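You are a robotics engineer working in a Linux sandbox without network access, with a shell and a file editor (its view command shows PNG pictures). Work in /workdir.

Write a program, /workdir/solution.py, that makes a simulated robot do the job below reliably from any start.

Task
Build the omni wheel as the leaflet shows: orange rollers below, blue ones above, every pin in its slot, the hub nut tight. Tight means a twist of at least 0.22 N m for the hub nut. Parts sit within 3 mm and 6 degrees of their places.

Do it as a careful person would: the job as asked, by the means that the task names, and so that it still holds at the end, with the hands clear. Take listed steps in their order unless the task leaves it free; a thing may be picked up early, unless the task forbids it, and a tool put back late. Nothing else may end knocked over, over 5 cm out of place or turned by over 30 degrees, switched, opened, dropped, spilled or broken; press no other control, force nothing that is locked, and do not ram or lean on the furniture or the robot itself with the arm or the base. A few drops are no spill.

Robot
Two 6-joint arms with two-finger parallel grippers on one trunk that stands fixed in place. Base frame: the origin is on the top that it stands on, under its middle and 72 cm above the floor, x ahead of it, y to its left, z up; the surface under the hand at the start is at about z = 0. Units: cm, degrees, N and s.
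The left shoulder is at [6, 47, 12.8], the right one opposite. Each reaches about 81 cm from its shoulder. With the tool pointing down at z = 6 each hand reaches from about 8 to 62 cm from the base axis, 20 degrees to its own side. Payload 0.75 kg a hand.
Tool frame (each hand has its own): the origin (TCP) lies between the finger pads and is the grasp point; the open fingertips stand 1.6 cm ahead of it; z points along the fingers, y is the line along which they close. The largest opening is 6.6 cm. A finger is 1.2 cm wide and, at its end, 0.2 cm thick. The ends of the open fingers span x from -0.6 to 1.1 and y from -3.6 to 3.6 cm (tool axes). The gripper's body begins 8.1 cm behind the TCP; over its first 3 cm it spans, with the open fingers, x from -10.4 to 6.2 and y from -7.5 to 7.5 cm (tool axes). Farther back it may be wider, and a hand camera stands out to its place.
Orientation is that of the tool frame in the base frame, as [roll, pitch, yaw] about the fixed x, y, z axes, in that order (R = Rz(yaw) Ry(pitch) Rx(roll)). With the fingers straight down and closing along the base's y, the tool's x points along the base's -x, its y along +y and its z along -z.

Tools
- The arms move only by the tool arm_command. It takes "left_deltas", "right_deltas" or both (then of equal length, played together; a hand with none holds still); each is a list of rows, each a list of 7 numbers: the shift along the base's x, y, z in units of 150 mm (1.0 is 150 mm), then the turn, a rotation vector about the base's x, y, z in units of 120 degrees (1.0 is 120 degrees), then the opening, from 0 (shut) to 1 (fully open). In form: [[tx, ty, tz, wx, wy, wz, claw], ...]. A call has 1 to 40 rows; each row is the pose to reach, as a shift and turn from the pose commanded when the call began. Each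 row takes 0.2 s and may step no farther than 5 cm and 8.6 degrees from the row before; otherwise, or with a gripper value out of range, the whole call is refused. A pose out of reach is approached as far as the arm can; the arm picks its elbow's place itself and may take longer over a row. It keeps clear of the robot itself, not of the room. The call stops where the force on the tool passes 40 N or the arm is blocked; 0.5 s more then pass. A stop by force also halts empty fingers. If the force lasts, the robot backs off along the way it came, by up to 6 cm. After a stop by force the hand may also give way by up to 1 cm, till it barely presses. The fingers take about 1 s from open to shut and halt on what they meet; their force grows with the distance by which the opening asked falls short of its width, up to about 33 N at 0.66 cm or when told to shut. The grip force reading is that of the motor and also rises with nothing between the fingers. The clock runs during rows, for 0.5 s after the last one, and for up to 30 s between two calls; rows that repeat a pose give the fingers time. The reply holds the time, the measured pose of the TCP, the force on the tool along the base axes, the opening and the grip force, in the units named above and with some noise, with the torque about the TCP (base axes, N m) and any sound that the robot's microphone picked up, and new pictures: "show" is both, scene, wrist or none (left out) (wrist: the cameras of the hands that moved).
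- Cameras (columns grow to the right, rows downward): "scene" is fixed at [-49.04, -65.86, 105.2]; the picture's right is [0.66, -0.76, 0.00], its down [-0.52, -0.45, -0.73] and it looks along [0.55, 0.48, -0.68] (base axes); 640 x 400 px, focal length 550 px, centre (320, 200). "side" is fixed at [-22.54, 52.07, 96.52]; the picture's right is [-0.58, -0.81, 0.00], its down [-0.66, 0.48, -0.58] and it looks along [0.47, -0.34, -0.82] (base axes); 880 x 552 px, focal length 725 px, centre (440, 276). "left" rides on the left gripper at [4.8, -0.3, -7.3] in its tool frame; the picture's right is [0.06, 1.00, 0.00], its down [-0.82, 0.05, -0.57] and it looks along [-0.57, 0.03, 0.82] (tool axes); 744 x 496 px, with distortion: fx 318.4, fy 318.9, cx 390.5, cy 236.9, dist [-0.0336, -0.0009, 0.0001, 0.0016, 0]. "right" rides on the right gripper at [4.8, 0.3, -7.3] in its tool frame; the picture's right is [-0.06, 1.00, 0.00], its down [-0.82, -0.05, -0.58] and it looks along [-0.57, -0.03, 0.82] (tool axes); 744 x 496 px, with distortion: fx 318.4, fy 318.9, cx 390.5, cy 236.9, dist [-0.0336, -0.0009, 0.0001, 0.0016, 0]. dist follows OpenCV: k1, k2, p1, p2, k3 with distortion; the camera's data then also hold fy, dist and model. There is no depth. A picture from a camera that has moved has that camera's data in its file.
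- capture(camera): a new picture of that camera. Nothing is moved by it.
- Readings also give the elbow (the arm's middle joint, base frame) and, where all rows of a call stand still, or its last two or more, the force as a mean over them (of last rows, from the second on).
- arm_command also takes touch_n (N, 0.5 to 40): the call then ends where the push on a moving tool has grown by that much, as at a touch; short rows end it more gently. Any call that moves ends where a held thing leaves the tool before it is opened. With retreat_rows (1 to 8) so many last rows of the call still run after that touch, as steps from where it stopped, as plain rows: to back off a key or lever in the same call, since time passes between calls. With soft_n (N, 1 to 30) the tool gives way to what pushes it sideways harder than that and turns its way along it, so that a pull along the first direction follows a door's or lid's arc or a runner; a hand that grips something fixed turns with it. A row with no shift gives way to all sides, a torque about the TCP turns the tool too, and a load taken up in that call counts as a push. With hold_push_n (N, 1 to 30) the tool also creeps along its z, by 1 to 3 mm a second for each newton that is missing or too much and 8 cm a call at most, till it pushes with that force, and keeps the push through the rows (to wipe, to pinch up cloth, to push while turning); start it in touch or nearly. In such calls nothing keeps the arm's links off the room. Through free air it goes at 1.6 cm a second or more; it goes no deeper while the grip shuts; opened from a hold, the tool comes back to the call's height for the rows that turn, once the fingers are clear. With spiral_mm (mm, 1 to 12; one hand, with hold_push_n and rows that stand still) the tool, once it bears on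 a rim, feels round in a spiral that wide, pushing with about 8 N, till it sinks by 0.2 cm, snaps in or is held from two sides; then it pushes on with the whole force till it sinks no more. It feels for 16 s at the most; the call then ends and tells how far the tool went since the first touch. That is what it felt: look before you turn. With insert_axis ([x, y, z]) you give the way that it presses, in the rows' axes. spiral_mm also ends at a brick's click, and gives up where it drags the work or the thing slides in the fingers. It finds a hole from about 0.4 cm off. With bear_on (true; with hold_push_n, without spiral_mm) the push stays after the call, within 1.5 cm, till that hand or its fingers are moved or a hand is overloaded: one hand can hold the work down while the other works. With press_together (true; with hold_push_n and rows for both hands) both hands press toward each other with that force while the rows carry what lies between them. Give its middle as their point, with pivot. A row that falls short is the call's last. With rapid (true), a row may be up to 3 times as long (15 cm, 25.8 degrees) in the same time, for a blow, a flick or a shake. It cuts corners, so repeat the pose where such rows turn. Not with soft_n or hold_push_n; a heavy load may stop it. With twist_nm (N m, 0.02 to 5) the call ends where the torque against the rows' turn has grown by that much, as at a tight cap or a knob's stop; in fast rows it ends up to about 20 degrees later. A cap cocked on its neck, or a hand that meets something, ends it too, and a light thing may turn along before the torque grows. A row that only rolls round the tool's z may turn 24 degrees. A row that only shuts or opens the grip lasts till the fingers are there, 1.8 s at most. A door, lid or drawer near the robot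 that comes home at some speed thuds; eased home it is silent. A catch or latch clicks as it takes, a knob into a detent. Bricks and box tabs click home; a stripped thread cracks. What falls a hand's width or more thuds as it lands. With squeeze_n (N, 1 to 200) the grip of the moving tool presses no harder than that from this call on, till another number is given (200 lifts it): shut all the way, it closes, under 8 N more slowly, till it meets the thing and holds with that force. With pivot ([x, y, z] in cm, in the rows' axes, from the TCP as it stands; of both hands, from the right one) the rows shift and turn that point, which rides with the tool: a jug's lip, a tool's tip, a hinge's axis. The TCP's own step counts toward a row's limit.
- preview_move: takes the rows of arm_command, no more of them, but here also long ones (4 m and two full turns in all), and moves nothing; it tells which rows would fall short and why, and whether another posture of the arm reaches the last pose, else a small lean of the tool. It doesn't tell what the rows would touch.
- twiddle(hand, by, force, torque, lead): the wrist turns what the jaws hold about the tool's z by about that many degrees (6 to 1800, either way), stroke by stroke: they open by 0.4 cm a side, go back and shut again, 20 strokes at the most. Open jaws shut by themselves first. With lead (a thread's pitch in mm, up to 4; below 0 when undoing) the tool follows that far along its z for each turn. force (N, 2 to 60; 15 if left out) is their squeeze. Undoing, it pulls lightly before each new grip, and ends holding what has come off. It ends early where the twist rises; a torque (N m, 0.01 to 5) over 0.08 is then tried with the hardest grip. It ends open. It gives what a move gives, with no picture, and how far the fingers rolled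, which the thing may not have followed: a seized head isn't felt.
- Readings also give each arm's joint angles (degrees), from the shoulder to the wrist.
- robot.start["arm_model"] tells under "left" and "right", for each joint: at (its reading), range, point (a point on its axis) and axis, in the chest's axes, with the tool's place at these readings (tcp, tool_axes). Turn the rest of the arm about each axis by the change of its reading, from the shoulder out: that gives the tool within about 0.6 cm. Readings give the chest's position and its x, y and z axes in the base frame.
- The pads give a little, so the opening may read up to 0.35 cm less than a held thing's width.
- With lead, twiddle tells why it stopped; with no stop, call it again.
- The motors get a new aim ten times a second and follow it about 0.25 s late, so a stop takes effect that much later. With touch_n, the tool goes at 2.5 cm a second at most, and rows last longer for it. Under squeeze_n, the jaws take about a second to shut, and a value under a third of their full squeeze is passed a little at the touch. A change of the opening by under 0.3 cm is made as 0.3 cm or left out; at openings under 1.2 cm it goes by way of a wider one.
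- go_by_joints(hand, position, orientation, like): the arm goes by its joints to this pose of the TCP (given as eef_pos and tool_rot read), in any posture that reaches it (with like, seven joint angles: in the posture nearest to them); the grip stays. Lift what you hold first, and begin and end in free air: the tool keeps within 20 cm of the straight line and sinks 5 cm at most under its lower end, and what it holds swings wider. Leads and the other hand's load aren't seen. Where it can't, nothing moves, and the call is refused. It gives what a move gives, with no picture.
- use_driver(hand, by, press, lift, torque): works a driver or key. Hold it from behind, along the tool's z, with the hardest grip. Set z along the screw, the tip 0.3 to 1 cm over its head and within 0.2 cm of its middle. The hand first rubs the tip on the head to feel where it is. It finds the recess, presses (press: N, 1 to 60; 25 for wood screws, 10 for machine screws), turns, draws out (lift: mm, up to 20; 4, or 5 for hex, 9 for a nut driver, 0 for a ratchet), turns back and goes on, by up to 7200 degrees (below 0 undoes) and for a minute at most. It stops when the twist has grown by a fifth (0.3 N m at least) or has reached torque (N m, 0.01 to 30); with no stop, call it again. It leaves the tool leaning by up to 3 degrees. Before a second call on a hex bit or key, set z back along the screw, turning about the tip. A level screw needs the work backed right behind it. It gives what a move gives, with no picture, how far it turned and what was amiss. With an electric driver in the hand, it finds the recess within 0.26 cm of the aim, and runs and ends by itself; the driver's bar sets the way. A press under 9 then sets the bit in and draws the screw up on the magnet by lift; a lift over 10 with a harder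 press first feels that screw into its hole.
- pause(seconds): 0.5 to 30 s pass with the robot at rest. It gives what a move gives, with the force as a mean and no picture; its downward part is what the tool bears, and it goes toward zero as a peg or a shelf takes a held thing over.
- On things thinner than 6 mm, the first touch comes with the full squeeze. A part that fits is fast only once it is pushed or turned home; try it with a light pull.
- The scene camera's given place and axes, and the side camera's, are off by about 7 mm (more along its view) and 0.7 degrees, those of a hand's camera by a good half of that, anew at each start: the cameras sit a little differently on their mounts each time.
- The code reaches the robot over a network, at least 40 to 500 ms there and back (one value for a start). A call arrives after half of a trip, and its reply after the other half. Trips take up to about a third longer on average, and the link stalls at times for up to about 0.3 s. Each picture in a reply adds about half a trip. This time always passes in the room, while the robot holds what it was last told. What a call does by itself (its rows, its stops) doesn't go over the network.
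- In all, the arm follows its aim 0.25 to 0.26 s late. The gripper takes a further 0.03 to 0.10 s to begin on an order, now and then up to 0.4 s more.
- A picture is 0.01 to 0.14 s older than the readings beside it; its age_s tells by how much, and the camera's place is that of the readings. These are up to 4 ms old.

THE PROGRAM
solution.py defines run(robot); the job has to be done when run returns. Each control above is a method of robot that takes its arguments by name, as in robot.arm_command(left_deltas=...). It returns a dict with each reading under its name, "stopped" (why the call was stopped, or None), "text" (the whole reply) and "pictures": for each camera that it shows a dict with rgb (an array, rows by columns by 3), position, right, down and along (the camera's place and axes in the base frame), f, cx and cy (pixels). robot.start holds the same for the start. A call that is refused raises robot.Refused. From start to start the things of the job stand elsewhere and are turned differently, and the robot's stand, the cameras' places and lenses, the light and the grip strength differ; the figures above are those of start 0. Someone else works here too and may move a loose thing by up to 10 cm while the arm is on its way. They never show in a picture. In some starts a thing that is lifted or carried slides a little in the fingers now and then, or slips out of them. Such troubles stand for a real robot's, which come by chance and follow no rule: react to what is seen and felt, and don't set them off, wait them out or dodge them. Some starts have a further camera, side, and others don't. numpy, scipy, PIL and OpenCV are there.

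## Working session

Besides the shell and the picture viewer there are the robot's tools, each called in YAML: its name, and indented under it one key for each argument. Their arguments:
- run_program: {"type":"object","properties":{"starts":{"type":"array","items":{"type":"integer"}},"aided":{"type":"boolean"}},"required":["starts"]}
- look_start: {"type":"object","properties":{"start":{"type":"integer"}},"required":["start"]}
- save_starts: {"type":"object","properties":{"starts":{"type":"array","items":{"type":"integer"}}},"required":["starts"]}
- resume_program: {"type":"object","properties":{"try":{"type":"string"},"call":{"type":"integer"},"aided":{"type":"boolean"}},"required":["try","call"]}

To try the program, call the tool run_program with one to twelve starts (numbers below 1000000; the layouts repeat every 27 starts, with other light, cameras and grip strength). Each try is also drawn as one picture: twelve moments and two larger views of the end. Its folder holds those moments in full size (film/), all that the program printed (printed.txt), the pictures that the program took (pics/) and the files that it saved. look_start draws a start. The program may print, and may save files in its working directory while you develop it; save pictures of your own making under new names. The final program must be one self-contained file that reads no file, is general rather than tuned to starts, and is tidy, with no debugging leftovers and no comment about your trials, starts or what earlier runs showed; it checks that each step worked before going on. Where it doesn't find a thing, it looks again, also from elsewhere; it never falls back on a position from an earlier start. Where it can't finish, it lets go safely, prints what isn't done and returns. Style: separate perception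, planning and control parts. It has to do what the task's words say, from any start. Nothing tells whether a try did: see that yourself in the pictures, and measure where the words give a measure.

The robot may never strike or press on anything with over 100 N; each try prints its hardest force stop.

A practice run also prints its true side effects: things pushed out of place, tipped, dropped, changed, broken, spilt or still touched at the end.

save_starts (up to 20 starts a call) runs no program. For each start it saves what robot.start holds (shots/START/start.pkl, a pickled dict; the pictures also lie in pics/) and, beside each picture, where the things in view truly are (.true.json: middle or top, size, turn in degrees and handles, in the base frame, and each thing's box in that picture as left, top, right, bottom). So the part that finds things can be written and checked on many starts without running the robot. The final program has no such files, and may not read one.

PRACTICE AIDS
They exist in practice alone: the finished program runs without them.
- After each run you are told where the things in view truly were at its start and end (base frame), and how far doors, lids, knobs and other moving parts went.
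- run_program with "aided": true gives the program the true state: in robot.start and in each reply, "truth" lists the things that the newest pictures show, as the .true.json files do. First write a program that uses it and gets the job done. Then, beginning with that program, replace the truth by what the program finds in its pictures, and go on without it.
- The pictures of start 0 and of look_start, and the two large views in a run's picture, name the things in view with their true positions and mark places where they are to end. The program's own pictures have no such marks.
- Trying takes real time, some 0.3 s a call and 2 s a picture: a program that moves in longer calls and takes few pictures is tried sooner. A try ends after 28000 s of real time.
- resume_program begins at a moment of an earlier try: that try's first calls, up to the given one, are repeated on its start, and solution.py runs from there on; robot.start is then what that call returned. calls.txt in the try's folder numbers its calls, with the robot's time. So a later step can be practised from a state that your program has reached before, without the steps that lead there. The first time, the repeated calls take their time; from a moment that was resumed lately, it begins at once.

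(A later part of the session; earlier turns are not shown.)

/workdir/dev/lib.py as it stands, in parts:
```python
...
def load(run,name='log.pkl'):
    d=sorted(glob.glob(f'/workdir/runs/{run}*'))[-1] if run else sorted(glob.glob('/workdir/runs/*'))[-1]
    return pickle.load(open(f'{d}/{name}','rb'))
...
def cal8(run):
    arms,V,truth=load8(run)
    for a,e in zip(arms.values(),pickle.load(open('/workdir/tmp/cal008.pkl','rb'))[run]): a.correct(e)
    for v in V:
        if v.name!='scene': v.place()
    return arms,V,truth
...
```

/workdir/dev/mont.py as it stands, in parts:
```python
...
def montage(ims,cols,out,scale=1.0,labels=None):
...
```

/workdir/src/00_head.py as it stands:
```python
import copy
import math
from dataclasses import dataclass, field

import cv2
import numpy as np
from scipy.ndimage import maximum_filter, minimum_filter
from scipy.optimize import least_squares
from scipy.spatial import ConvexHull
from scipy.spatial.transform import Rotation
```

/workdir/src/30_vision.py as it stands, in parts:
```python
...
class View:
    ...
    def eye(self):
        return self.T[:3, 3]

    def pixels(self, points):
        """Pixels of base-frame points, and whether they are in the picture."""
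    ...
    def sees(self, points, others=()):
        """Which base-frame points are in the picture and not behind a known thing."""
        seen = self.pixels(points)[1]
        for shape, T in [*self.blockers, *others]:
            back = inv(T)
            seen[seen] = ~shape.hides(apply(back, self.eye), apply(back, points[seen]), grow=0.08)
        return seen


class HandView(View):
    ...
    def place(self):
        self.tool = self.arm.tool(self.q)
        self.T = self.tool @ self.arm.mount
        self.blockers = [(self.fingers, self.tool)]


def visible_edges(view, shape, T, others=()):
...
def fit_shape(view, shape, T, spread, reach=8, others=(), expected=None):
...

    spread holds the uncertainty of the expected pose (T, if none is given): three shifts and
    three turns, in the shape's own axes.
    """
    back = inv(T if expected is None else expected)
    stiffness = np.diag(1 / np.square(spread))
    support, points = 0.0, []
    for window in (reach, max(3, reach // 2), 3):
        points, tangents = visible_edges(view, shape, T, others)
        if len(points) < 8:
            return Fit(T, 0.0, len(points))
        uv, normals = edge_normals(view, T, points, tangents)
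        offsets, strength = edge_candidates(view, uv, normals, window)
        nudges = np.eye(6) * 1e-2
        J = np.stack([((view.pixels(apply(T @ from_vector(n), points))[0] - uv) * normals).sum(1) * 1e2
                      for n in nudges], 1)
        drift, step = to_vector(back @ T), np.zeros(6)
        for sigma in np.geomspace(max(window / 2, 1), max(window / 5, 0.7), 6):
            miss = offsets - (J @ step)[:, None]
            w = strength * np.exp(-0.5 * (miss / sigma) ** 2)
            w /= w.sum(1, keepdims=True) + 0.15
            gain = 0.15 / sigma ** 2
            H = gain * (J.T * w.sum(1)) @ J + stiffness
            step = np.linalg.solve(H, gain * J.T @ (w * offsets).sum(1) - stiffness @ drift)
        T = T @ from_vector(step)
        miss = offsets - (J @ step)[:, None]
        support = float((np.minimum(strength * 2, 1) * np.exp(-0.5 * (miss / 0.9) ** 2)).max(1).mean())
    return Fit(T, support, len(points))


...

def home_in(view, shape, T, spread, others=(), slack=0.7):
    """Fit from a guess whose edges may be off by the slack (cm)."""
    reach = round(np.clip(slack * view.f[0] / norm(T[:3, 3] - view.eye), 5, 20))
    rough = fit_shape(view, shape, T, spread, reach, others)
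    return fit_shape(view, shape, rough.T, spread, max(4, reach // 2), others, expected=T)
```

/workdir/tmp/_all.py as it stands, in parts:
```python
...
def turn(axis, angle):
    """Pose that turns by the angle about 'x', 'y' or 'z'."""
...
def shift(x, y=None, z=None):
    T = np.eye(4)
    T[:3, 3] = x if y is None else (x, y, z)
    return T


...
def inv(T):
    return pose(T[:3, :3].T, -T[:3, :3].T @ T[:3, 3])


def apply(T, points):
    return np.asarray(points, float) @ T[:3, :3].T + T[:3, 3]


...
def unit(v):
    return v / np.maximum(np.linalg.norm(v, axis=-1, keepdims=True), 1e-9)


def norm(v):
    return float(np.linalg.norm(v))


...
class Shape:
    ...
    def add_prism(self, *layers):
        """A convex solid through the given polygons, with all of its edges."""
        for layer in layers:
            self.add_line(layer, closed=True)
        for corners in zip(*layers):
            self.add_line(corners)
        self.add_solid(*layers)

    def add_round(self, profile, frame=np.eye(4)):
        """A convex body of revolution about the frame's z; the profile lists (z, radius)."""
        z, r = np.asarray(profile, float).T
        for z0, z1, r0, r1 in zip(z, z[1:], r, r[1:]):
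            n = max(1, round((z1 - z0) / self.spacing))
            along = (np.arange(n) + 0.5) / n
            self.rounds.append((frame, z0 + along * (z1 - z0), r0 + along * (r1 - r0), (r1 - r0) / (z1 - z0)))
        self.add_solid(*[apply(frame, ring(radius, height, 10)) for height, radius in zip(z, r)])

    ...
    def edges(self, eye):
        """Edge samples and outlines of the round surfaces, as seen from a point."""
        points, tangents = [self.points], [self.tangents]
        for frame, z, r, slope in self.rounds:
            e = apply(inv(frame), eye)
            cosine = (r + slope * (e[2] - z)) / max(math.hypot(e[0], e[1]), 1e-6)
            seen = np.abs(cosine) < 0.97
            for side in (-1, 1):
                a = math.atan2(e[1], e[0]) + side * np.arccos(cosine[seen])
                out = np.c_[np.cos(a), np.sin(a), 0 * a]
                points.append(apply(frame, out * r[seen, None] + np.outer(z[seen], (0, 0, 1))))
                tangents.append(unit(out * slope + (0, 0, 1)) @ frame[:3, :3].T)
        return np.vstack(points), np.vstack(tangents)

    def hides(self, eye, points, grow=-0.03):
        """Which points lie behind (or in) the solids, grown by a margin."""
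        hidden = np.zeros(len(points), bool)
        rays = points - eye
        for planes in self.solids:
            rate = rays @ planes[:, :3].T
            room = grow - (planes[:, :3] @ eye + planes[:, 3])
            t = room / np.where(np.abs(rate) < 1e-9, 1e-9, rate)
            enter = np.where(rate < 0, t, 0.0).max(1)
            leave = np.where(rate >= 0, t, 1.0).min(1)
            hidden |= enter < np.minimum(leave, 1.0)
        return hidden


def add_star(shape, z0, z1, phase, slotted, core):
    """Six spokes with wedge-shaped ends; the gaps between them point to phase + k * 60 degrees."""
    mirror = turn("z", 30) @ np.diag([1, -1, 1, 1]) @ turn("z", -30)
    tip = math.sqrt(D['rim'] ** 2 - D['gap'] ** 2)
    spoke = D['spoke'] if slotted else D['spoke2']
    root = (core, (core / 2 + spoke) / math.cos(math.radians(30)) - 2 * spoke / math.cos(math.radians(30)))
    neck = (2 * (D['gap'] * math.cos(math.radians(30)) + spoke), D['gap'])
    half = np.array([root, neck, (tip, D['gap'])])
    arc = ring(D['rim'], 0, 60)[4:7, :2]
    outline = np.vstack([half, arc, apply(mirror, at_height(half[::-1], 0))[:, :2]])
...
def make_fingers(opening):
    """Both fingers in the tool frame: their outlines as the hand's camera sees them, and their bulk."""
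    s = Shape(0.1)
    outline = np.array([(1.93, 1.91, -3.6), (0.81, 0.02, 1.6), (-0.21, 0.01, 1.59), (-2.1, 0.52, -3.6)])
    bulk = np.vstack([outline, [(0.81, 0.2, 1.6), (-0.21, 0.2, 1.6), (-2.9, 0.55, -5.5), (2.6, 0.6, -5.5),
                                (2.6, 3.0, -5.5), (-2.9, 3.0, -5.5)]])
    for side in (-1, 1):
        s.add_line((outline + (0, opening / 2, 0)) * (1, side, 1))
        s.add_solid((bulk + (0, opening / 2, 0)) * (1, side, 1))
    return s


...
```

```bash
cd /workdir && cat src/35_calib.py src/60_hand.py dev/x_ctl.py dev/lib.py dev/build.sh dev/t12.py
```

```text
# ============================================================================
# Perception, part 2: calibration of the arms and their cameras
# ============================================================================

def find_mount(view):
    """The camera's pose in the tool frame, from where the fingers show in its picture; None if they don't."""
    in_camera = Shape().add(view.fingers, inv(view.arm.mount))
    bare = copy.copy(view)
    bare.T, bare.blockers, in_camera.solids = np.eye(4), [], []
    best = Fit(np.eye(4), 0.0, 0)
    for guess in np.random.default_rng(0).normal(size=(60, 3)) * 0.45:
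        fit = fit_shape(bare, in_camera, shift(guess), [1, 1, 1, 0.5, 0.5, 0.5], 16, expected=np.eye(4))
        best = max(best, fit, key=lambda f: f.support)
        if best.support > 0.93:
            break
    return view.arm.mount @ inv(best.T) if best.support > 0.7 else None


@dataclass
class Sighting:
    """A part that lies still, as one view has measured it."""
    view: HandView
    part: str
    in_camera: np.ndarray


def calibrate(arms, mounts, sightings, parts):
    """Corrects the arms so that all sightings of a part agree and the parts lie flat.

    mounts holds what the fingers told, and parts each part's rough pose and the doubt in its height
    and tilt. Returns the parts' poses and each sighting's misfit, in standard deviations.
    """
    names = list(parts)

    def unpack(x):
        for k, arm in enumerate(arms):
            arm.correct(x[18 * k:18 * k + 18])
        return {name: parts[name][0] @ from_vector(v) for name, v in zip(names, x[18 * len(arms):].reshape(-1, 6))}

    def misfit(sighting, poses):
        arm = sighting.view.arm
        v = to_vector(inv(poses[sighting.part]) @ arm.tool(sighting.view.q) @ arm.mount @ sighting.in_camera)
        v[5] = wrap(v[5], 60)
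        far = max(1.0, norm(sighting.in_camera[:3, 3]) / 24)
        return v / np.r_[[0.04 * far ** 2] * 3, 0.25 * far, 0.25 * far, 0.12 * far]

    def residuals(x):
        poses = unpack(x)
        out = [np.arcsinh(misfit(sighting, poses) / 2) * 2 for sighting in sightings]
        for arm, mount in zip(arms, mounts):
            out += [arm.errors / Arm.DOUBT, to_vector(arm.mount @ inv(mount)) / (0.06, 0.05, 0.08, 0.6, 0.6, 0.3)]
        out += [v / (5, 5, *parts[name][1], 10) for name, v in zip(names, x[18 * len(arms):].reshape(-1, 6))]
        return np.concatenate(out)

    start = np.r_[np.concatenate([arm.errors for arm in arms]), np.zeros(6 * len(names))]
    poses = unpack(least_squares(residuals, start, method="lm", xtol=1e-4, ftol=1e-4).x)
    return poses, [float(np.abs(misfit(sighting, poses)).max()) for sighting in sightings]
# ============================================================================
# Control, part 1: one arm with its hand
# ============================================================================

FULL_OPENING = 6.6
HOP = np.array([-0.4, -0.9, -0.5, -0.4, 1.4, -0.4])   # exact moves all come in from this side of their goal


def read_joints(reply, side, root):
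    """Joint readings in this program's convention, sharpened by the finer reading of the tool's place."""
    mirror = -1 if side == "left" else 1
    q = np.delete(reply[f"{side}_joint angles"], 2) * (mirror, 1, 1, mirror, 1, mirror)
    frames = chain(root, q)
    J = jacobian(frames)[:3]
    return q + J.T @ np.linalg.solve(J @ J.T + 0.2 * np.eye(3), reply[f"{side}_eef_pos"] - frames[6][:3, 3])


class Hand:
    """Moves an arm by its joints. Each joint is led by as much as friction and weight hold it back."""

    def __init__(self, robot, arm):
        self.robot, self.arm, self.side = robot, arm, arm.side
        self.claw = 1.0
        self.note(robot.start)
        self.lose_aim()

    @property
    def T(self):
        return self.arm.tool(self.q)

    def note(self, reply):
        self.reply = reply
        self.q = read_joints(reply, self.side, self.arm.given_root)
        self.opening = float(reply[f"{self.side}_opening"])

    def lose_aim(self):
        """After the robot has set its own aim: guess it, and learn the rest from the next free move."""
        self.way, self.trim, self.trim_known = np.zeros(6), np.zeros(6), False
        self.aim = self.command(self.q + self.lead(self.q, self.way))

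    def lead(self, q, way):
        reach = math.hypot(*(chain(self.arm.given_root, q)[4][:2, 3] - self.arm.shoulder[:2])) - 40
        sag = np.array([0, 1.06 + 0.034 * reach, 0.33, 0, 0, 0])
        play = np.array([0.1, 1.0 + 0.018 * reach, 0.33, 0.1, 0.15, 0.1])
        return way * play - sag

    def command(self, q):
        return shift(self.trim[:3]) @ chain(self.arm.given_root, q)[6] @ from_vector(np.r_[0, 0, 0, self.trim[3:]])

    def send(self, poses, **options):
        """Plays the commanded poses, in as many rows and calls as they need; False if the robot stopped."""
        steps, last = [], self.aim
        for T in poses:
            n = math.ceil(max(norm(T[:3, 3] - last[:3, 3]) / 4.6, norm(rotvec(inv(last) @ T)) / 8.0, 1))
            steps += [between(last, T, k / n) for k in range(1, n + 1)]
            last = T
        while steps:
            rows = []
            for T in steps[:40]:
                swing = rotvec(T @ inv(self.aim))
                if norm(swing) > 160:
                    break
                rows.append([*((T[:3, 3] - self.aim[:3, 3]) / 15), *(swing / 120), self.claw])
            self.note(self.robot.arm_command(**{f"{self.side}_deltas": np.array(rows).tolist()}, **options))
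            self.aim, steps = steps[len(rows) - 1], steps[len(rows):]
            if self.reply["stopped"]:
                self.lose_aim()
                return False
        return True

    def follow(self, path, pace=4.0, free=True, **options):
        """Goes through the joint angles of the path; pace is in cm a row. A free move touches nothing."""
        aims, last = [], self.q
        for q in path:
            change = jacobian(chain(self.arm.given_root, (last + q) / 2)) @ (q - last)
            n = math.ceil(max(norm(change[:3]) / pace, norm(change[3:]) / min(7.5, 4 * pace), 1))
            self.way = np.where(np.abs(q - last) > (0.15, 0.1, 0.1, 0.25, 0.25, 0.25), np.sign(q - last), self.way)
            if pace < 2:
                aims.append(last + self.lead(last, 0.8 * self.way))
            steps = [last + (q - last) * k / n for k in range(1, n + 1)]
            aims += [step + self.lead(step, self.way) for step in steps]
            last = q
        aims += [aims[-1], last + self.lead(last, 0.3 * self.way)]
        if not self.send([self.command(aim) for aim in aims], **options):
            return False
        if free and not self.trim_known:
            self.learn_trim(last, 1.0)
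        return True

    def learn_trim(self, goal, gain):
        wanted, reached = (chain(self.arm.given_root, q)[6] for q in (goal, self.q))
        self.trim += gain * np.r_[wanted[:3, 3] - reached[:3, 3], 0.5 * rotvec(inv(reached) @ wanted)]
        self.trim_known = True
import pickle
np.set_printoptions(suppress=True,linewidth=200,precision=2)
def down(p,yaw=0,pitch=0,roll=0): return shift(p)@turn('z',yaw)@turn('y',pitch)@turn('x',roll)@DOWN
def looking(eye,target,up):
    z=unit(np.subtract(target,eye)); x=unit(np.subtract(up,z*np.dot(up,z)))
    R=pose(np.c_[x,np.cross(z,x),z],eye)
    return R@turn('y',17)@shift(-4.8,0,7.3)
def run(robot):
    st=robot.start; H={}; LOG=[]; rng=np.random.default_rng(3)
    for s in ('left','right'):
        sh=np.add(st["chest position"], st["arm_model"][s]["point"][1])
        M=inv(chain(shift(sh),read_joints(st,s,shift(sh)))[6])@View(st['pictures'][s]).T
        H[s]=Hand(robot,Arm(s,sh,M))
    def snap(h,name):
        r=robot.capture(camera=h.side)
        LOG.append(dict(side=h.side,q=h.q.copy(),pic=r['pictures'][h.side],name=name,opening=h.opening,shoulder=h.arm.shoulder,mount=h.arm.given_mount))
    def park(h): h.follow([h.arm.joints(down([25,40*np.sign(h.arm.shoulder[1]),26]))])
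    for h in H.values(): snap(h,'start'); park(h)
    LOG.append(dict(name='scene',pic=robot.capture(camera='scene')['pictures']['scene']))
    hub=np.array([t for t in st['truth'] if t['name']=='wheel hub'][0]['centre'])*[1,1,0]
    for h in H.values():
        s=np.sign(h.arm.shoulder[1])
        for eye,tg in (((17,26*s,41),(16,26*s,0)),((24,22*s,41),(46,18*s,0))):
            q=h.arm.joints(looking(eye,tg,(-1,0,0))); print(q); h.follow([q]); snap(h,'survey')
        for k,(rel,yaw) in enumerate((((-6,6),-80),((4,9),60),((-9,0),0),((-2,4),150))):
            d=unit((h.arm.shoulder-hub)*[1,1,0]); n=np.cross([0,0,1],d)
            eye=hub+d*(3+rel[1])+n*rel[0]*-s+[0,0,25]; eye[0]=min(eye[0],38)
            for it in range(20):
                q=h.arm.joints(looking(eye,hub,apply(turn('z',yaw*s),d)))
                if q is not None: break
                eye=eye+d*1.5; yaw*=0.95
            h.follow([q]); snap(h,'hub')
        for k in range(3):
            while True:
                c=np.array([rng.uniform(15,36),s*rng.uniform(-8,35),13])
                T=down(c,heading(c-h.arm.shoulder)+rng.uniform(-150,150),rng.uniform(-12,12),rng.uniform(-12,12)); q=h.arm.joints(T)
                if q is not None and math.hypot(*c[:2])>24 and math.hypot(*(c-h.arm.shoulder)[:2])>24 and h.arm.joints(raised(T,1)) is not None: break
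            es=[]
            for it in range(3):
                h.follow([q+HOP,q],pace=4 if it==0 else 1); es.append(h.T[:3,3]-T[:3,3]); h.learn_trim(q,0.8)
            T2=raised(T,-1.5); h.follow([h.arm.joints(T2)],pace=.5); e2=h.T[:3,3]-T2[:3,3]
            h.follow([h.arm.joints(T)],pace=.5); e3=h.T[:3,3]-T[:3,3]
            print(h.side,round(q[2]),*es,'down',e2,'up',e3,'trim',h.trim)
        park(h)
    pickle.dump(dict(log=LOG,truth=st['truth']),open('log.pkl','wb'))
import glob, pickle, sys, os, json, time
sys.path.insert(0,'/workdir/dev')
from mont import montage
_src=''.join(open(f).read()+'\n\n' for f in sorted(glob.glob('/workdir/src/[0-8]*.py')))
open('/workdir/tmp/_all.py','w').write(_src)
exec(compile(_src,'/workdir/tmp/_all.py','exec'))
np.set_printoptions(suppress=True,linewidth=200,precision=2)
def overlay(view,items,scale=3,gam=0.7,crop=True,flip=True,pad=15):
    im=(255*(view.rgb[...,::-1]/255.)**gam).astype(np.uint8)
    im=cv2.resize(im,None,fx=scale,fy=scale,interpolation=cv2.INTER_CUBIC); allp=[]
    for k,it in enumerate(items):
        shape,T=it[:2]; others=it[2] if len(it)>2 else ()
        p,t=visible_edges(view,shape,T,others)
        if not len(p): continue
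        uv=(view.pixels(apply(T,p))[0]+0.5)*scale-0.5; allp.append(uv)
        for u in uv: cv2.circle(im,(int(u[0]*16),int(u[1]*16)),int(16*max(0.6,scale/3)),[(0,0,255),(0,255,0),(255,0,255),(255,255,0)][k%4],-1,cv2.LINE_AA,4)
    if crop and allp:
        a=np.vstack(allp); lo=np.maximum(a.min(0)-pad*scale,0).astype(int); hi=(a.max(0)+pad*scale).astype(int)
        im=im[lo[1]:hi[1],lo[0]:hi[0]]
    return np.ascontiguousarray(im[::-1,::-1] if flip else im)
def load(run,name='log.pkl'):
    d=sorted(glob.glob(f'/workdir/runs/{run}*'))[-1] if run else sorted(glob.glob('/workdir/runs/*'))[-1]
    return pickle.load(open(f'{d}/{name}','rb'))
def load8(run):
    d=pickle.load(open(f'/workdir/runs/{run}/log.pkl','rb')); arms={}; V=[]
    for l in d['log']:
        if l['name']=='scene': v=View(l['pic'])
        else:
            arms.setdefault(l['side'],Arm(l['side'],l['shoulder'],l['mount'])); v=HandView(l['pic'],arms[l['side']],l['q'],l['opening'])
        v.name=l['name']; V.append(v)
    return arms,V,d['truth']
def tpose(t): return shift(*t['centre'][:2],t['foot_top_z'][0])@turn('z',t['yaw'])
def cal8(run):
    arms,V,truth=load8(run)
    for a,e in zip(arms.values(),pickle.load(open('/workdir/tmp/cal008.pkl','rb'))[run]): a.correct(e)
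    for v in V:
        if v.name!='scene': v.place()
    return arms,V,truth
def flat_img(v,frame,low,high,scale):
    x,y=(np.arange(a,b,1/scale) for a,b in zip(low,high)); g=apply(frame,np.stack(np.meshgrid(x,y,[0.]),-1).reshape(-1,3))
    im=v.sample(v.rgb,v.pixels(g)[0]).reshape(len(y),len(x),3)[...,::-1].copy(); return im
#!/bin/bash
# usage: build.sh [main file]  -> solution.py
cd /workdir
M=${1:-src/90_main.py}
python3 - "$M" <<'PY'
import glob,sys
parts=[open(f).read().strip('\n') for f in sorted(glob.glob('src/[0-8]*.py'))+sys.argv[1].split(',')]
open('solution.py','w').write('\n\n\n'.join(parts)+'\n')
PY
python3 -c "import ast;ast.parse(open('/workdir/solution.py').read())"
from lib import *
SH={'wheel hub':make_hub(),'middle plate':make_middle(),'cover plate':make_cover()}
OUT={}
for run in sorted(os.path.basename(r) for r in glob.glob('/workdir/runs/008*')):
    arms,V,truth=load8(run); t0=time.time()
    mounts=[find_mount(v) for v in V if v.name=='start']
    for a,m in zip(arms.values(),mounts): a.correct(np.r_[np.zeros(12),to_vector(inv(a.given_mount)@m)])
    tt={t['name']:tpose(t) for t in truth}; S=[]; t1=time.time()
    for v in V:
        if v.name in('start','scene'): continue
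        v.place()
        for n,sh in SH.items():
            T0=tt[n]
            if not v.sees(T0[None,:3,3])[0] or norm(T0[:3,3]-v.eye)>60: continue
            c=likely_poses(v,sh,shift(0,0,T0[2,3]),T0[:2,3]-14,T0[:2,3]+14,np.arange(0,60,5),2)
            F=[home_in(v,sh,T,[1,1,1.5,5,5,5]) for _,T in c]
            if not F: continue
            f=max(F,key=lambda f:f.support); f=fit_shape(v,sh,f.T,[2,2,2,9,9,9],4); e=to_vector(inv(T0)@f.T); e[5]=wrap(e[5],60)
            if run in('008_start13',): print(v.arm.side,v.name,n,[round(float(s),2) for s,_ in c],[round(g.support,2) for g in F],f.count,e)
            if f.support>.55 and f.count>250: S.append(Sighting(v,n,inv(v.T)@f.T))
    t2=time.time()
    parts={n:(level(shift(0,0,tt[n][2,3])@shift(*(s.view.T@s.in_camera)[:2,3],0)@turn('z',heading((s.view.T@s.in_camera)[:3,0]))),(0.12,1,1) if n=='wheel hub' else (0.05,.2,.2)) for s in S for n in [s.part]}
    P,m=calibrate(list(arms.values()),mounts,S,parts)
    print(run,len(S),'t',round(t1-t0,1),round(t2-t1,1),round(time.time()-t2,1),'misfit',np.round(m,1))
    for n in P: e=to_vector(inv(tt[n])@P[n]); e[5]=wrap(e[5],60); print('    ',n,e)
    print('     mount vs fingers',[to_vector(a.mount@inv(m)) for a,m in zip(arms.values(),mounts)])
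    OUT[run]=[a.errors for a in arms.values()]
pickle.dump(OUT,open('/workdir/tmp/cal008.pkl','wb'))
```

View /workdir/start0/pics/000_side.png

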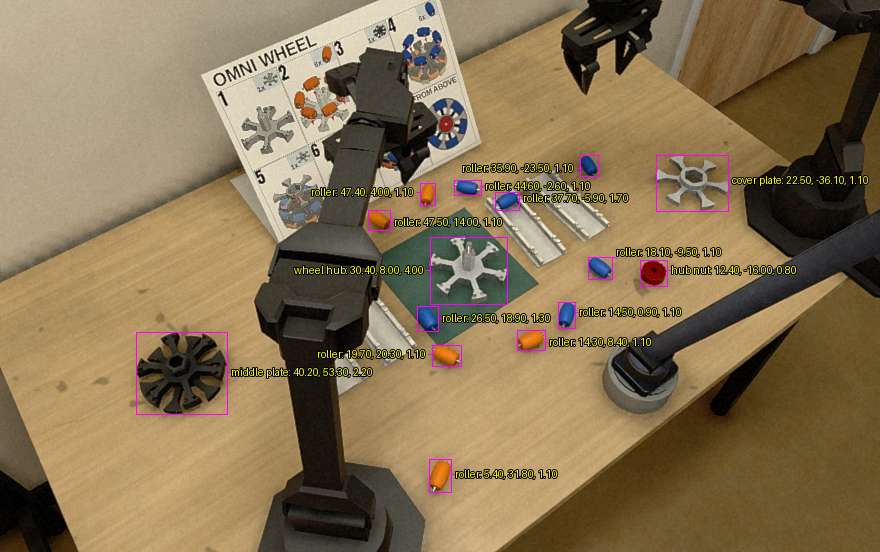

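View /workdir/start0/pics/000_left.png

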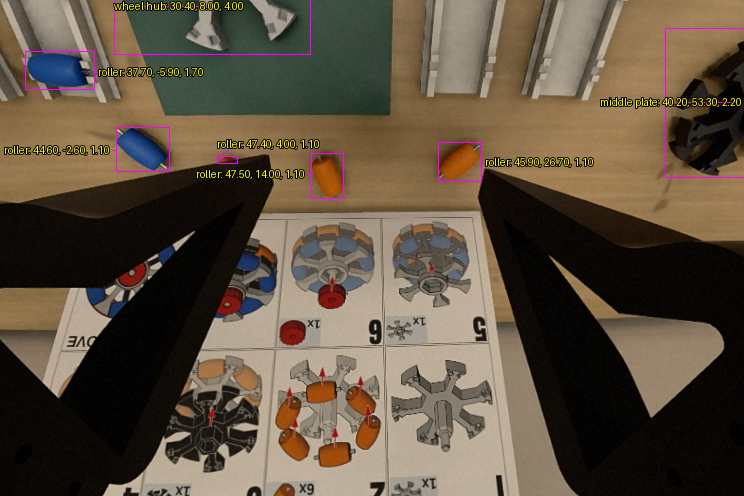

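```bash
cd /workdir && cat dev/mont.py && python3 -c "
import pickle
t=pickle.load(open('tmp/truth.pkl','rb'))
print(type(t), len(t))
k=list(t)[0] if isinstance(t,dict) else 0
import pprint
pprint.pprint(t[k],width=200,compact=True)
" | head -60; ls runs shots/0 shots/0/pics
```

```text
import cv2,numpy as np,sys
def montage(ims,cols,out,scale=1.0,labels=None):
    o=[]
    for i,im in enumerate(ims):
        im=cv2.resize(im,None,fx=scale,fy=scale,interpolation=cv2.INTER_AREA if scale<1 else cv2.INTER_CUBIC) if scale!=1 else im.copy()
        if labels: cv2.putText(im,str(labels[i]),(4,16),0,0.55,(0,255,255),1,cv2.LINE_AA)
        o.append(im)
    h=max(i.shape[0] for i in o); w=max(i.shape[1] for i in o)
    o=[cv2.copyMakeBorder(i,0,h-i.shape[0],0,w-i.shape[1],0) for i in o]
    while len(o)%cols: o.append(np.zeros_like(o[0]))
    cv2.imwrite(out,np.vstack([np.hstack(o[i:i+cols]) for i in range(0,len(o),cols)]))
<class 'dict'> 27
[{'box': [114, -50, 310, 54], 'centre': [30.4, 8.0, 4.0], 'foot_top_z': [0.2, 7.8], 'name': 'wheel hub', 'size': [11.8, 12.4, 7.6], 'tilt': 0, 'yaw': -170.0},
 {'box': [665, 28, 804, 177], 'centre': [40.2, 53.3, 2.2], 'foot_top_z': [0.0, 4.3], 'name': 'middle plate', 'size': [12.4, 12.4, 4.3], 'tilt': 0, 'yaw': -69.0},
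 {'centre': [22.5, -36.1, 1.1], 'foot_top_z': [0.0, 2.1], 'name': 'cover plate', 'size': [12.4, 11.8, 2.1], 'tilt': 0, 'yaw': -20.0},
 {'box': [217, 156, 237, 163], 'centre': [47.4, 4.0, 1.1], 'foot_top_z': [0.0, 2.3], 'name': 'roller', 'size': [4.8, 2.3, 2.3], 'tilt': 0, 'yaw': 135.0},
 {'centre': [19.7, 20.3, 1.1], 'foot_top_z': [0.0, 2.3], 'name': 'roller', 'size': [4.8, 2.3, 2.3], 'tilt': 0, 'yaw': -154.0},
 {'centre': [14.3, 8.4, 1.1], 'foot_top_z': [0.0, 2.3], 'name': 'roller', 'size': [4.8, 2.3, 2.3], 'tilt': 0, 'yaw': 82.0},
 {'box': [311, 153, 343, 198], 'centre': [47.5, 14.0, 1.1], 'foot_top_z': [0.0, 2.3], 'name': 'roller', 'size': [4.8, 2.3, 2.3], 'tilt': 0, 'yaw': 16.0},
 {'box': [438, 142, 481, 181], 'centre': [45.9, 26.7, 1.1], 'foot_top_z': [0.0, 2.3], 'name': 'roller', 'size': [4.8, 2.3, 2.3], 'tilt': 0, 'yaw': 135.0},
 {'centre': [5.4, 31.8, 1.1], 'foot_top_z': [0.0, 2.3], 'name': 'roller', 'size': [4.8, 2.3, 2.3], 'tilt': 0, 'yaw': -58.0},
 {'box': [116, 127, 169, 171], 'centre': [44.6, -2.6, 1.1], 'foot_top_z': [0.0, 2.3], 'name': 'roller', 'size': [4.8, 2.3, 2.3], 'tilt': 0, 'yaw': 38.0},
 {'centre': [26.5, 18.9, 1.3], 'foot_top_z': [0.2, 2.5], 'name': 'roller', 'size': [4.8, 2.3, 2.3], 'tilt': 0, 'yaw': -10.0},
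 {'box': [25, 51, 94, 89], 'centre': [37.7, -5.9, 1.7], 'foot_top_z': [0.6, 2.9], 'name': 'roller', 'size': [4.8, 2.3, 2.3], 'tilt': 0, 'yaw': -95.0},
 {'centre': [18.1, -9.5, 1.1], 'foot_top_z': [0.0, 2.3], 'name': 'roller', 'size': [4.8, 2.3, 2.3], 'tilt': 0, 'yaw': 6.0},
 {'centre': [14.5, 0.9, 1.1], 'foot_top_z': [0.0, 2.3], 'name': 'roller', 'size': [4.8, 2.3, 2.3], 'tilt': 0, 'yaw': -55.0},
 {'centre': [35.9, -23.5, 1.1], 'foot_top_z': [0.0, 2.3], 'name': 'roller', 'size': [4.8, 2.3, 2.3], 'tilt': 0, 'yaw': 162.0},
 {'centre': [12.4, -16.0, 0.8], 'foot_top_z': [0.0, 1.6], 'name': 'hub nut', 'size': [4.0, 4.0, 1.6], 'tilt': 0, 'yaw': 50.0}]
runs:
003_start0
004_start0
005_start0
006_start0
006_start2
006_start7
007_start0
007_start2
008_start1
008_start11
008_start12
008_start13
008_start17
008_start24
008_start4
008_start9

shots/0:
pics
start.pkl

shots/0/pics:
000_left.json
000_left.png
000_left.true.json
000_right.json
000_right.png
000_right.true.json
000_scene.json
000_scene.png
000_scene.true.json
000_side.json
000_side.png
000_side.true.json
```

```bash
cd /workdir && mkdir -p old && cp -r src old/src_v1 && cp dev/lib.py old/lib_v1.py && cat > src/20_shapes.py <<'EOF'
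# ============================================================================
# Shapes of things: edges to look for, and convex solids that hide and obstruct
# ============================================================================

def ring(radius, z, sides=6, phase=0.0):
    a = np.radians(phase + 360.0 * np.arange(sides) / sides)
    return np.c_[radius * np.cos(a), radius * np.sin(a), np.full(sides, float(z))]


def hexagon(across_flats, z, phase=30):
    return ring(across_flats / math.sqrt(3), z, 6, phase)


def rectangle(x0, x1, y0, y1, z):
    return np.array([(x0, y0, z), (x1, y0, z), (x1, y1, z), (x0, y1, z)], float)


def at_height(outline, z):
    return np.c_[np.asarray(outline, float)[:, :2], np.full(len(outline), float(z))]


class Shape:
    """Edge samples, round surfaces and convex solids in a thing's own frame."""

    def __init__(self, spacing=0.2, face=0.0):
        self.spacing = spacing
        self.face = face   # height of the flat face whose outline tells the thing best
        self.points, self.tangents, self.corners = np.zeros((0, 3)), np.zeros((0, 3)), np.zeros((0, 3))
        self.rounds, self.solids, self.radius = [], [], 0.0

    def add_line(self, corners, closed=False):
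        corners = np.asarray(corners, float)
        ends = np.roll(corners, -1, 0) if closed else corners[1:]
        for a, b in zip(corners, ends):
            n = max(1, round(norm(b - a) / self.spacing))
            along = (np.arange(n)[:, None] + 0.5) / n
            self.points = np.vstack([self.points, a + along * (b - a)])
            self.tangents = np.vstack([self.tangents, np.tile(unit(b - a), (n, 1))])

    def add_circle(self, radius, z, frame=np.eye(4)):
        sides = max(12, round(2 * math.pi * radius / self.spacing))
        self.add_line(apply(frame, ring(radius, z, sides)), closed=True)

    def add_solid(self, *corners):
        corners = np.vstack(corners)
        self.solids.append(np.unique(ConvexHull(corners).equations.round(5), axis=0))
        self.corners = np.vstack([self.corners, corners])
        self.radius = np.linalg.norm(self.corners, axis=1).max()

    def add_prism(self, *layers):
        """A convex solid through the given polygons, with all of its edges."""
        for layer in layers:
            self.add_line(layer, closed=True)
        for corners in zip(*layers):
            self.add_line(corners)
        self.add_solid(*layers)

    def add_round(self, profile, frame=np.eye(4)):
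        """A convex body of revolution about the frame's z; the profile lists (z, radius)."""
        z, r = np.asarray(profile, float).T
        for z0, z1, r0, r1 in zip(z, z[1:], r, r[1:]):
            n = max(1, round((z1 - z0) / self.spacing))
            along = (np.arange(n) + 0.5) / n
            self.rounds.append((frame, z0 + along * (z1 - z0), r0 + along * (r1 - r0), (r1 - r0) / (z1 - z0)))
        self.add_solid(*[apply(frame, ring(radius, height, 12)) for height, radius in zip(z, r)])

    def edges(self, eye):
        """Edge samples and outlines of the round surfaces, as seen from a point."""
        points, tangents = [self.points], [self.tangents]
        for frame, z, r, slope in self.rounds:
            e = apply(inv(frame), eye)
            cosine = (r + slope * (e[2] - z)) / max(math.hypot(e[0], e[1]), 1e-6)
            seen = np.abs(cosine) < 0.97
            for side in (-1, 1):
                a = math.atan2(e[1], e[0]) + side * np.arccos(cosine[seen])
                out = np.c_[np.cos(a), np.sin(a), 0 * a]
                points.append(apply(frame, out * r[seen, None] + np.outer(z[seen], (0, 0, 1))))
                tangents.append(unit(out * slope + (0, 0, 1)) @ frame[:3, :3].T)
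        return np.vstack(points), np.vstack(tangents)

    def hides(self, eye, points, grow=-0.03):
        """Which points lie behind (or in) the solids, grown by a margin."""
        rays = points - eye
        nearest = eye + rays * np.clip(-(rays @ eye) / (rays * rays).sum(1), 0, 1)[:, None]
        near = np.linalg.norm(nearest, axis=1) < self.radius + 0.2
        hidden = np.zeros(len(points), bool)
        for planes in self.solids if near.any() else ():
            rate = rays[near] @ planes[:, :3].T
            room = grow - (planes[:, :3] @ eye + planes[:, 3])
            t = room / np.where(np.abs(rate) < 1e-9, 1e-9, rate)
            enter = np.where(rate < 0, t, 0.0).max(1)
            leave = np.where(rate >= 0, t, 1.0).min(1)
            hidden[near] |= enter < np.minimum(leave, 1.0)
        return hidden

    def distances(self, points, limit):
        """How far each point lies outside the solids, up to a limit."""
        far = np.full(len(points), float(limit))
        near = np.linalg.norm(points, axis=1) < self.radius + limit
        for planes in self.solids if near.any() else ():
            far[near] = np.minimum(far[near], (points[near] @ planes[:, :3].T + planes[:, 3]).max(1))
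        return far


RIM_RADIUS, CORE_RADIUS, SLOT_RADIUS, HALF_GAP = 6.2, 2.42, 5.15, 1.9
HUB_TOP, MIDDLE_TOP, COVER_TOP, STUD_TOP = 1.5, 2.68, 2.1, 7.6
ROLLER_RADIUS, ROLLER_END, PIN_END, SLOT_DEPTH = 1.15, 1.75, 2.4, 0.33
BOSS_WIDTH, RING_RADIUS, NUT_RADIUS, NUT_HEIGHT = 3.0, 2.3, 1.95, 1.6


def add_star(shape, z0, z1, phase, slotted, core=CORE_RADIUS):
    """Six spokes with wedge-shaped ends; the gaps between them point to phase + k * 60 degrees."""
    spoke, cos30 = 0.43, math.sqrt(0.75)
    mirror = turn("z", 30) @ np.diag([1, -1, 1, 1]) @ turn("z", -30)
    root, neck, tip = (core / 2 - spoke) / cos30, 2 * (HALF_GAP * cos30 + spoke), math.sqrt(RIM_RADIUS ** 2 - HALF_GAP ** 2)
    half = np.array([(core, root, 0), (neck, HALF_GAP, 0), (tip, HALF_GAP, 0)])
    outline = np.vstack([half, ring(RIM_RADIUS, 0, 60)[4:7], apply(mirror, half[::-1])])
    for k in range(6):
        T = turn("z", phase + 60 * k)
        low, high = apply(T, at_height(outline, z0)), apply(T, at_height(outline, z1))
        shape.add_line(low)
        for z in (z0, z1):
            shape.add_line(apply(T, [(core, -root, z), (core, root, z)]))
        for i in (0, 1, 2, 6, 7, 8):
            shape.add_line([low[i], high[i]])
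        if slotted:
            for part in (high[:2], high[2:7], high[7:]):
                shape.add_line(part)
            for M in (T, T @ mirror):
                for x0, x1 in ((neck, SLOT_RADIUS - 0.35), (SLOT_RADIUS + 0.35, tip)):
                    shape.add_line(apply(M, [(x0, HALF_GAP, z1 - 0.12), (x1, HALF_GAP, z1 - 0.12)]))
        else:
            shape.add_line(high)
        shape.add_solid(low[[0, 1, 7, 8]], high[[0, 1, 7, 8]], apply(T, [(0, 0, z0), (0, 0, z1)]))
        shape.add_solid(low[1:8], high[1:8] - (0, 0, 0.1 if slotted else 0))
    shape.add_solid(hexagon(2 * core, z0, phase + 30), hexagon(2 * core, z1, phase + 30))


def make_hub():
    s = Shape(face=HUB_TOP)
    add_star(s, 0, HUB_TOP, 0, True)
    s.add_prism(hexagon(1.8, HUB_TOP), hexagon(1.8, 5.3), hexagon(1.4, 5.6))
    s.add_round([(5.6, 0.5), (STUD_TOP - 0.1, 0.5)])
    s.add_circle(0.42, STUD_TOP)
    return s


def make_middle():
    s = Shape(face=MIDDLE_TOP)
    add_star(s, 0.05, 1.15, 0, False)
    add_star(s, 1.15, MIDDLE_TOP, 30, True)
    s.add_solid(ring(CORE_RADIUS - 0.1, 0, 12), ring(CORE_RADIUS - 0.1, MIDDLE_TOP, 12))
    s.add_prism(hexagon(BOSS_WIDTH, MIDDLE_TOP), hexagon(BOSS_WIDTH, 4.1), hexagon(2.67, 4.3))
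    s.add_line(hexagon(1.88, 4.3), closed=True)
    return s


def make_cover():
    s = Shape(face=1.0)
    add_star(s, 0, 1.0, 30, False, RING_RADIUS - 0.1)
    s.add_round([(0, RING_RADIUS), (COVER_TOP, RING_RADIUS)])
    s.add_circle(RING_RADIUS, COVER_TOP)
    s.add_line(hexagon(3.08, COVER_TOP), closed=True)
    return s


def make_roller():
    s = Shape(0.12)
    frame = turn("y", 90)
    x = np.linspace(-1, 1, 7)
    s.add_round(np.c_[x * (ROLLER_END - 0.1), ROLLER_RADIUS - 0.22 * x ** 2], frame)
    for end in (-1, 1):
        s.add_circle(0.9, end * (ROLLER_END - 0.03), frame)
        s.add_round([(z, 0.175) for z in sorted((end * ROLLER_END, end * PIN_END))], frame)
        s.add_circle(0.175, end * PIN_END, frame)
    return s


def make_nut():
    s = Shape(0.15)
    s.add_round([(0, NUT_RADIUS), (NUT_HEIGHT, NUT_RADIUS)])
    s.add_circle(NUT_RADIUS, 0)
    s.add_circle(NUT_RADIUS, NUT_HEIGHT)
    s.add_circle(0.53, NUT_HEIGHT)
    return s


def make_rack():
    s = Shape(0.25, face=1.55)
    s.add_line(rectangle(-8, 8, -2.95, 2.95, 0.35), closed=True)
    s.add_solid(rectangle(-8, 8, -2.95, 2.95, 0), rectangle(-8, 8, -2.95, 2.95, 0.35))
    for y in (-2.55, 1.95):
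        s.add_prism(rectangle(-8, 8, y, y + 0.6, 0.35), rectangle(-8, 8, y, y + 0.6, 1.55))
        for x in (-5.7, 0, 5.7):
            s.add_solid(*[rectangle(x - 0.8, x + 0.8, y, y + 0.6, z) for z in (1.55, 1.9)])
    return s


def make_leaflet():
    """The sheet in its own plane, from the middle of its lower edge, with its stand behind it."""
    s = Shape(0.6)
    sheet = rectangle(-21, 21, 0, 29.7, 0)
    s.add_line(sheet, closed=True)
    for x in np.linspace(-20.15, 20.15, 5):
        s.add_line([(x, 0.75, 0), (x, 27, 0)])
    for y in (0.75, 13.9, 27):
        s.add_line([(-20.15, y, 0), (20.15, y, 0)])
    s.add_circle(4.5, 0, shift(15.1, 6.5, 0))
    s.add_solid(sheet, rectangle(-21, 21, -0.6, 7, -13), rectangle(-21, 21, -0.6, 0, 0))
    return s


def make_fingers(opening):
    """Both fingers in the tool frame: their outlines as the hand's camera sees them, and their bulk."""
    s = Shape(0.1)
    outline = np.array([(1.98, 1.91, -3.58), (0.86, 0.02, 1.62), (-0.16, 0.01, 1.61), (-2.05, 0.52, -3.58)])
    bulk = np.vstack([outline, [(0.86, 0.2, 1.62), (-0.16, 0.2, 1.62)], rectangle(-2.85, 2.65, 0.55, 3, -5.5)])
    for side in (-1, 1):
        s.add_line((outline + (0, opening / 2, 0)) * (1, side, 1))
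        s.add_solid((bulk + (0, opening / 2, 0)) * (1, side, 1))
    return s


HUB, MIDDLE, COVER, NUT = "hub", "middle plate", "cover plate", "hub nut"
ORANGE, BLUE, RACK, LEAFLET = "orange roller", "blue roller", "rack", "leaflet"
SHAPES = {HUB: make_hub(), MIDDLE: make_middle(), COVER: make_cover(), NUT: make_nut(),
          ORANGE: make_roller(), BLUE: make_roller(), RACK: make_rack(), LEAFLET: make_leaflet()}


@dataclass(eq=False)
class Thing:
    kind: str
    T: np.ndarray
    shape: Shape = None
    support: float = 0.0   # share of its expected edges that the last picture had
    count: int = 0         # number of its edge samples in that picture

    def __post_init__(self):
        self.shape = self.shape or SHAPES[self.kind]

    def at(self, T):
        return replace(self, T=T)
EOF
sed -i 's/from dataclasses import dataclass, field/from dataclasses import dataclass, replace/' src/00_head.py
python3 - <<'EOF'
import re
p='/workdir/src/30_vision.py'
s=open(p).read()
s=s.replace('''        for shape, T in [*self.blockers, *others]:
            back = inv(T)
            seen[seen] = ~shape.hides(apply(back, self.eye), apply(back, points[seen]), grow=0.08)''','''        for thing in [*self.blockers, *others]:
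            back = inv(thing.T)
            seen[seen] = ~thing.shape.hides(apply(back, self.eye), apply(back, points[seen]), grow=0.08)''')
s=s.replace("self.blockers = [(self.fingers, self.tool)]",'self.blockers = [Thing("fingers", self.tool, self.fingers)]')
s=s.replace('''@dataclass
class Fit:
    T: np.ndarray
    support: float   # share of the expected edges that the picture has
    count: int       # number of edge samples in view


def fit_shape(view, shape, T, spread, reach=8, others=(), expected=None):
    """Pose near T at which the shape's edges lie on the picture's.

    spread holds the uncertainty of the expected pose (T, if none is given): three shifts and
    three turns, in the shape's own axes.
    """
    back = inv(T if expected is None else expected)
''','''def fit(view, thing, spread, reach=8, others=(), expected=None):
    """The thing at the nearby pose where its edges lie on the picture's; reach is in pixels.

    spread holds the uncertainty of the expected pose (the thing's, if none is given): three shifts
    and three turns, in the thing's own axes.
    """
    T = thing.T
    back = inv(T if expected is None else expected)
''')
s=s.replace("points, tangents = visible_edges(view, shape, T, others)","points, tangents = visible_edges(view, thing.shape, T, others)")
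s=s.replace("return Fit(T, 0.0, len(points))","return replace(thing, support=0.0, count=0)")
s=s.replace("return Fit(T, support, len(points))","return replace(thing, T=T, support=support, count=len(points))")
s=s.replace('''def home_in(view, shape, T, spread, others=(), slack=0.7):
    """Fit from a guess whose edges may be off by the slack (cm)."""
    reach = round(np.clip(slack * view.f[0] / norm(T[:3, 3] - view.eye), 5, 20))
    rough = fit_shape(view, shape, T, spread, reach, others)
    return fit_shape(view, shape, rough.T, spread, max(4, reach // 2), others, expected=T)''','''def home_in(view, thing, spread, others=(), slack=0.7):
    """Fit from a guess whose edges may be off by the slack (cm)."""
    reach = round(np.clip(slack * view.f[0] / norm(thing.T[:3, 3] - view.eye), 5, 20))
    rough = fit(view, thing, spread, reach, others)
    return fit(view, rough, spread, max(4, reach // 2), others, expected=thing.T)''')
open(p,'w').write(s)
p='/workdir/src/35_calib.py'
s=open(p).read()
a=s.index("    in_camera = Shape()"); b=s.index("@dataclass\nclass Sighting")
s=s[:a]+'''    bare, outline = copy.copy(view), copy.copy(view.fingers)
    bare.T, bare.blockers, outline.solids = np.eye(4), [], []
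    outline.points = apply(inv(view.arm.mount), outline.points)
    outline.tangents = outline.tangents @ view.arm.mount[:3, :3]
    best = Thing("fingers", np.eye(4), outline)
    for guess in np.random.default_rng(0).normal(size=(60, 3)) * 0.45:
        found = fit(bare, best.at(shift(guess)), [1, 1, 1, 0.5, 0.5, 0.5], 16, expected=np.eye(4))
        best = max(best, found, key=lambda thing: thing.support)
        if best.support > 0.93:
            break
    return view.arm.mount @ inv(best.T) if best.support > 0.7 else None


'''+s[b:]
open(p,'w').write(s)
p='/workdir/dev/lib.py'
s=open(p).read()
s=s.replace("shape,T=it[:2]; others=it[2] if len(it)>2 else ()","shape,T=it.shape,it.T; others=[o for o in items if o is not it] if occl else ()").replace("flip=True,pad=15):","flip=True,pad=15,occl=True):")
open(p,'w').write(s)
EOF
cat > dev/t15.py <<'EOF'
from lib import *
ims=[]
for run in ['008_start4','008_start13']:
    arms,V,truth=cal8(run)
    for v in V:
        if v.name=='survey': ims.append(v.rgb[::-1,::-1,::-1])
montage(ims,4,'/workdir/tmp/a.png',0.55)
EOF
cd dev && python3 t15.py
```

```text
(no output)
```

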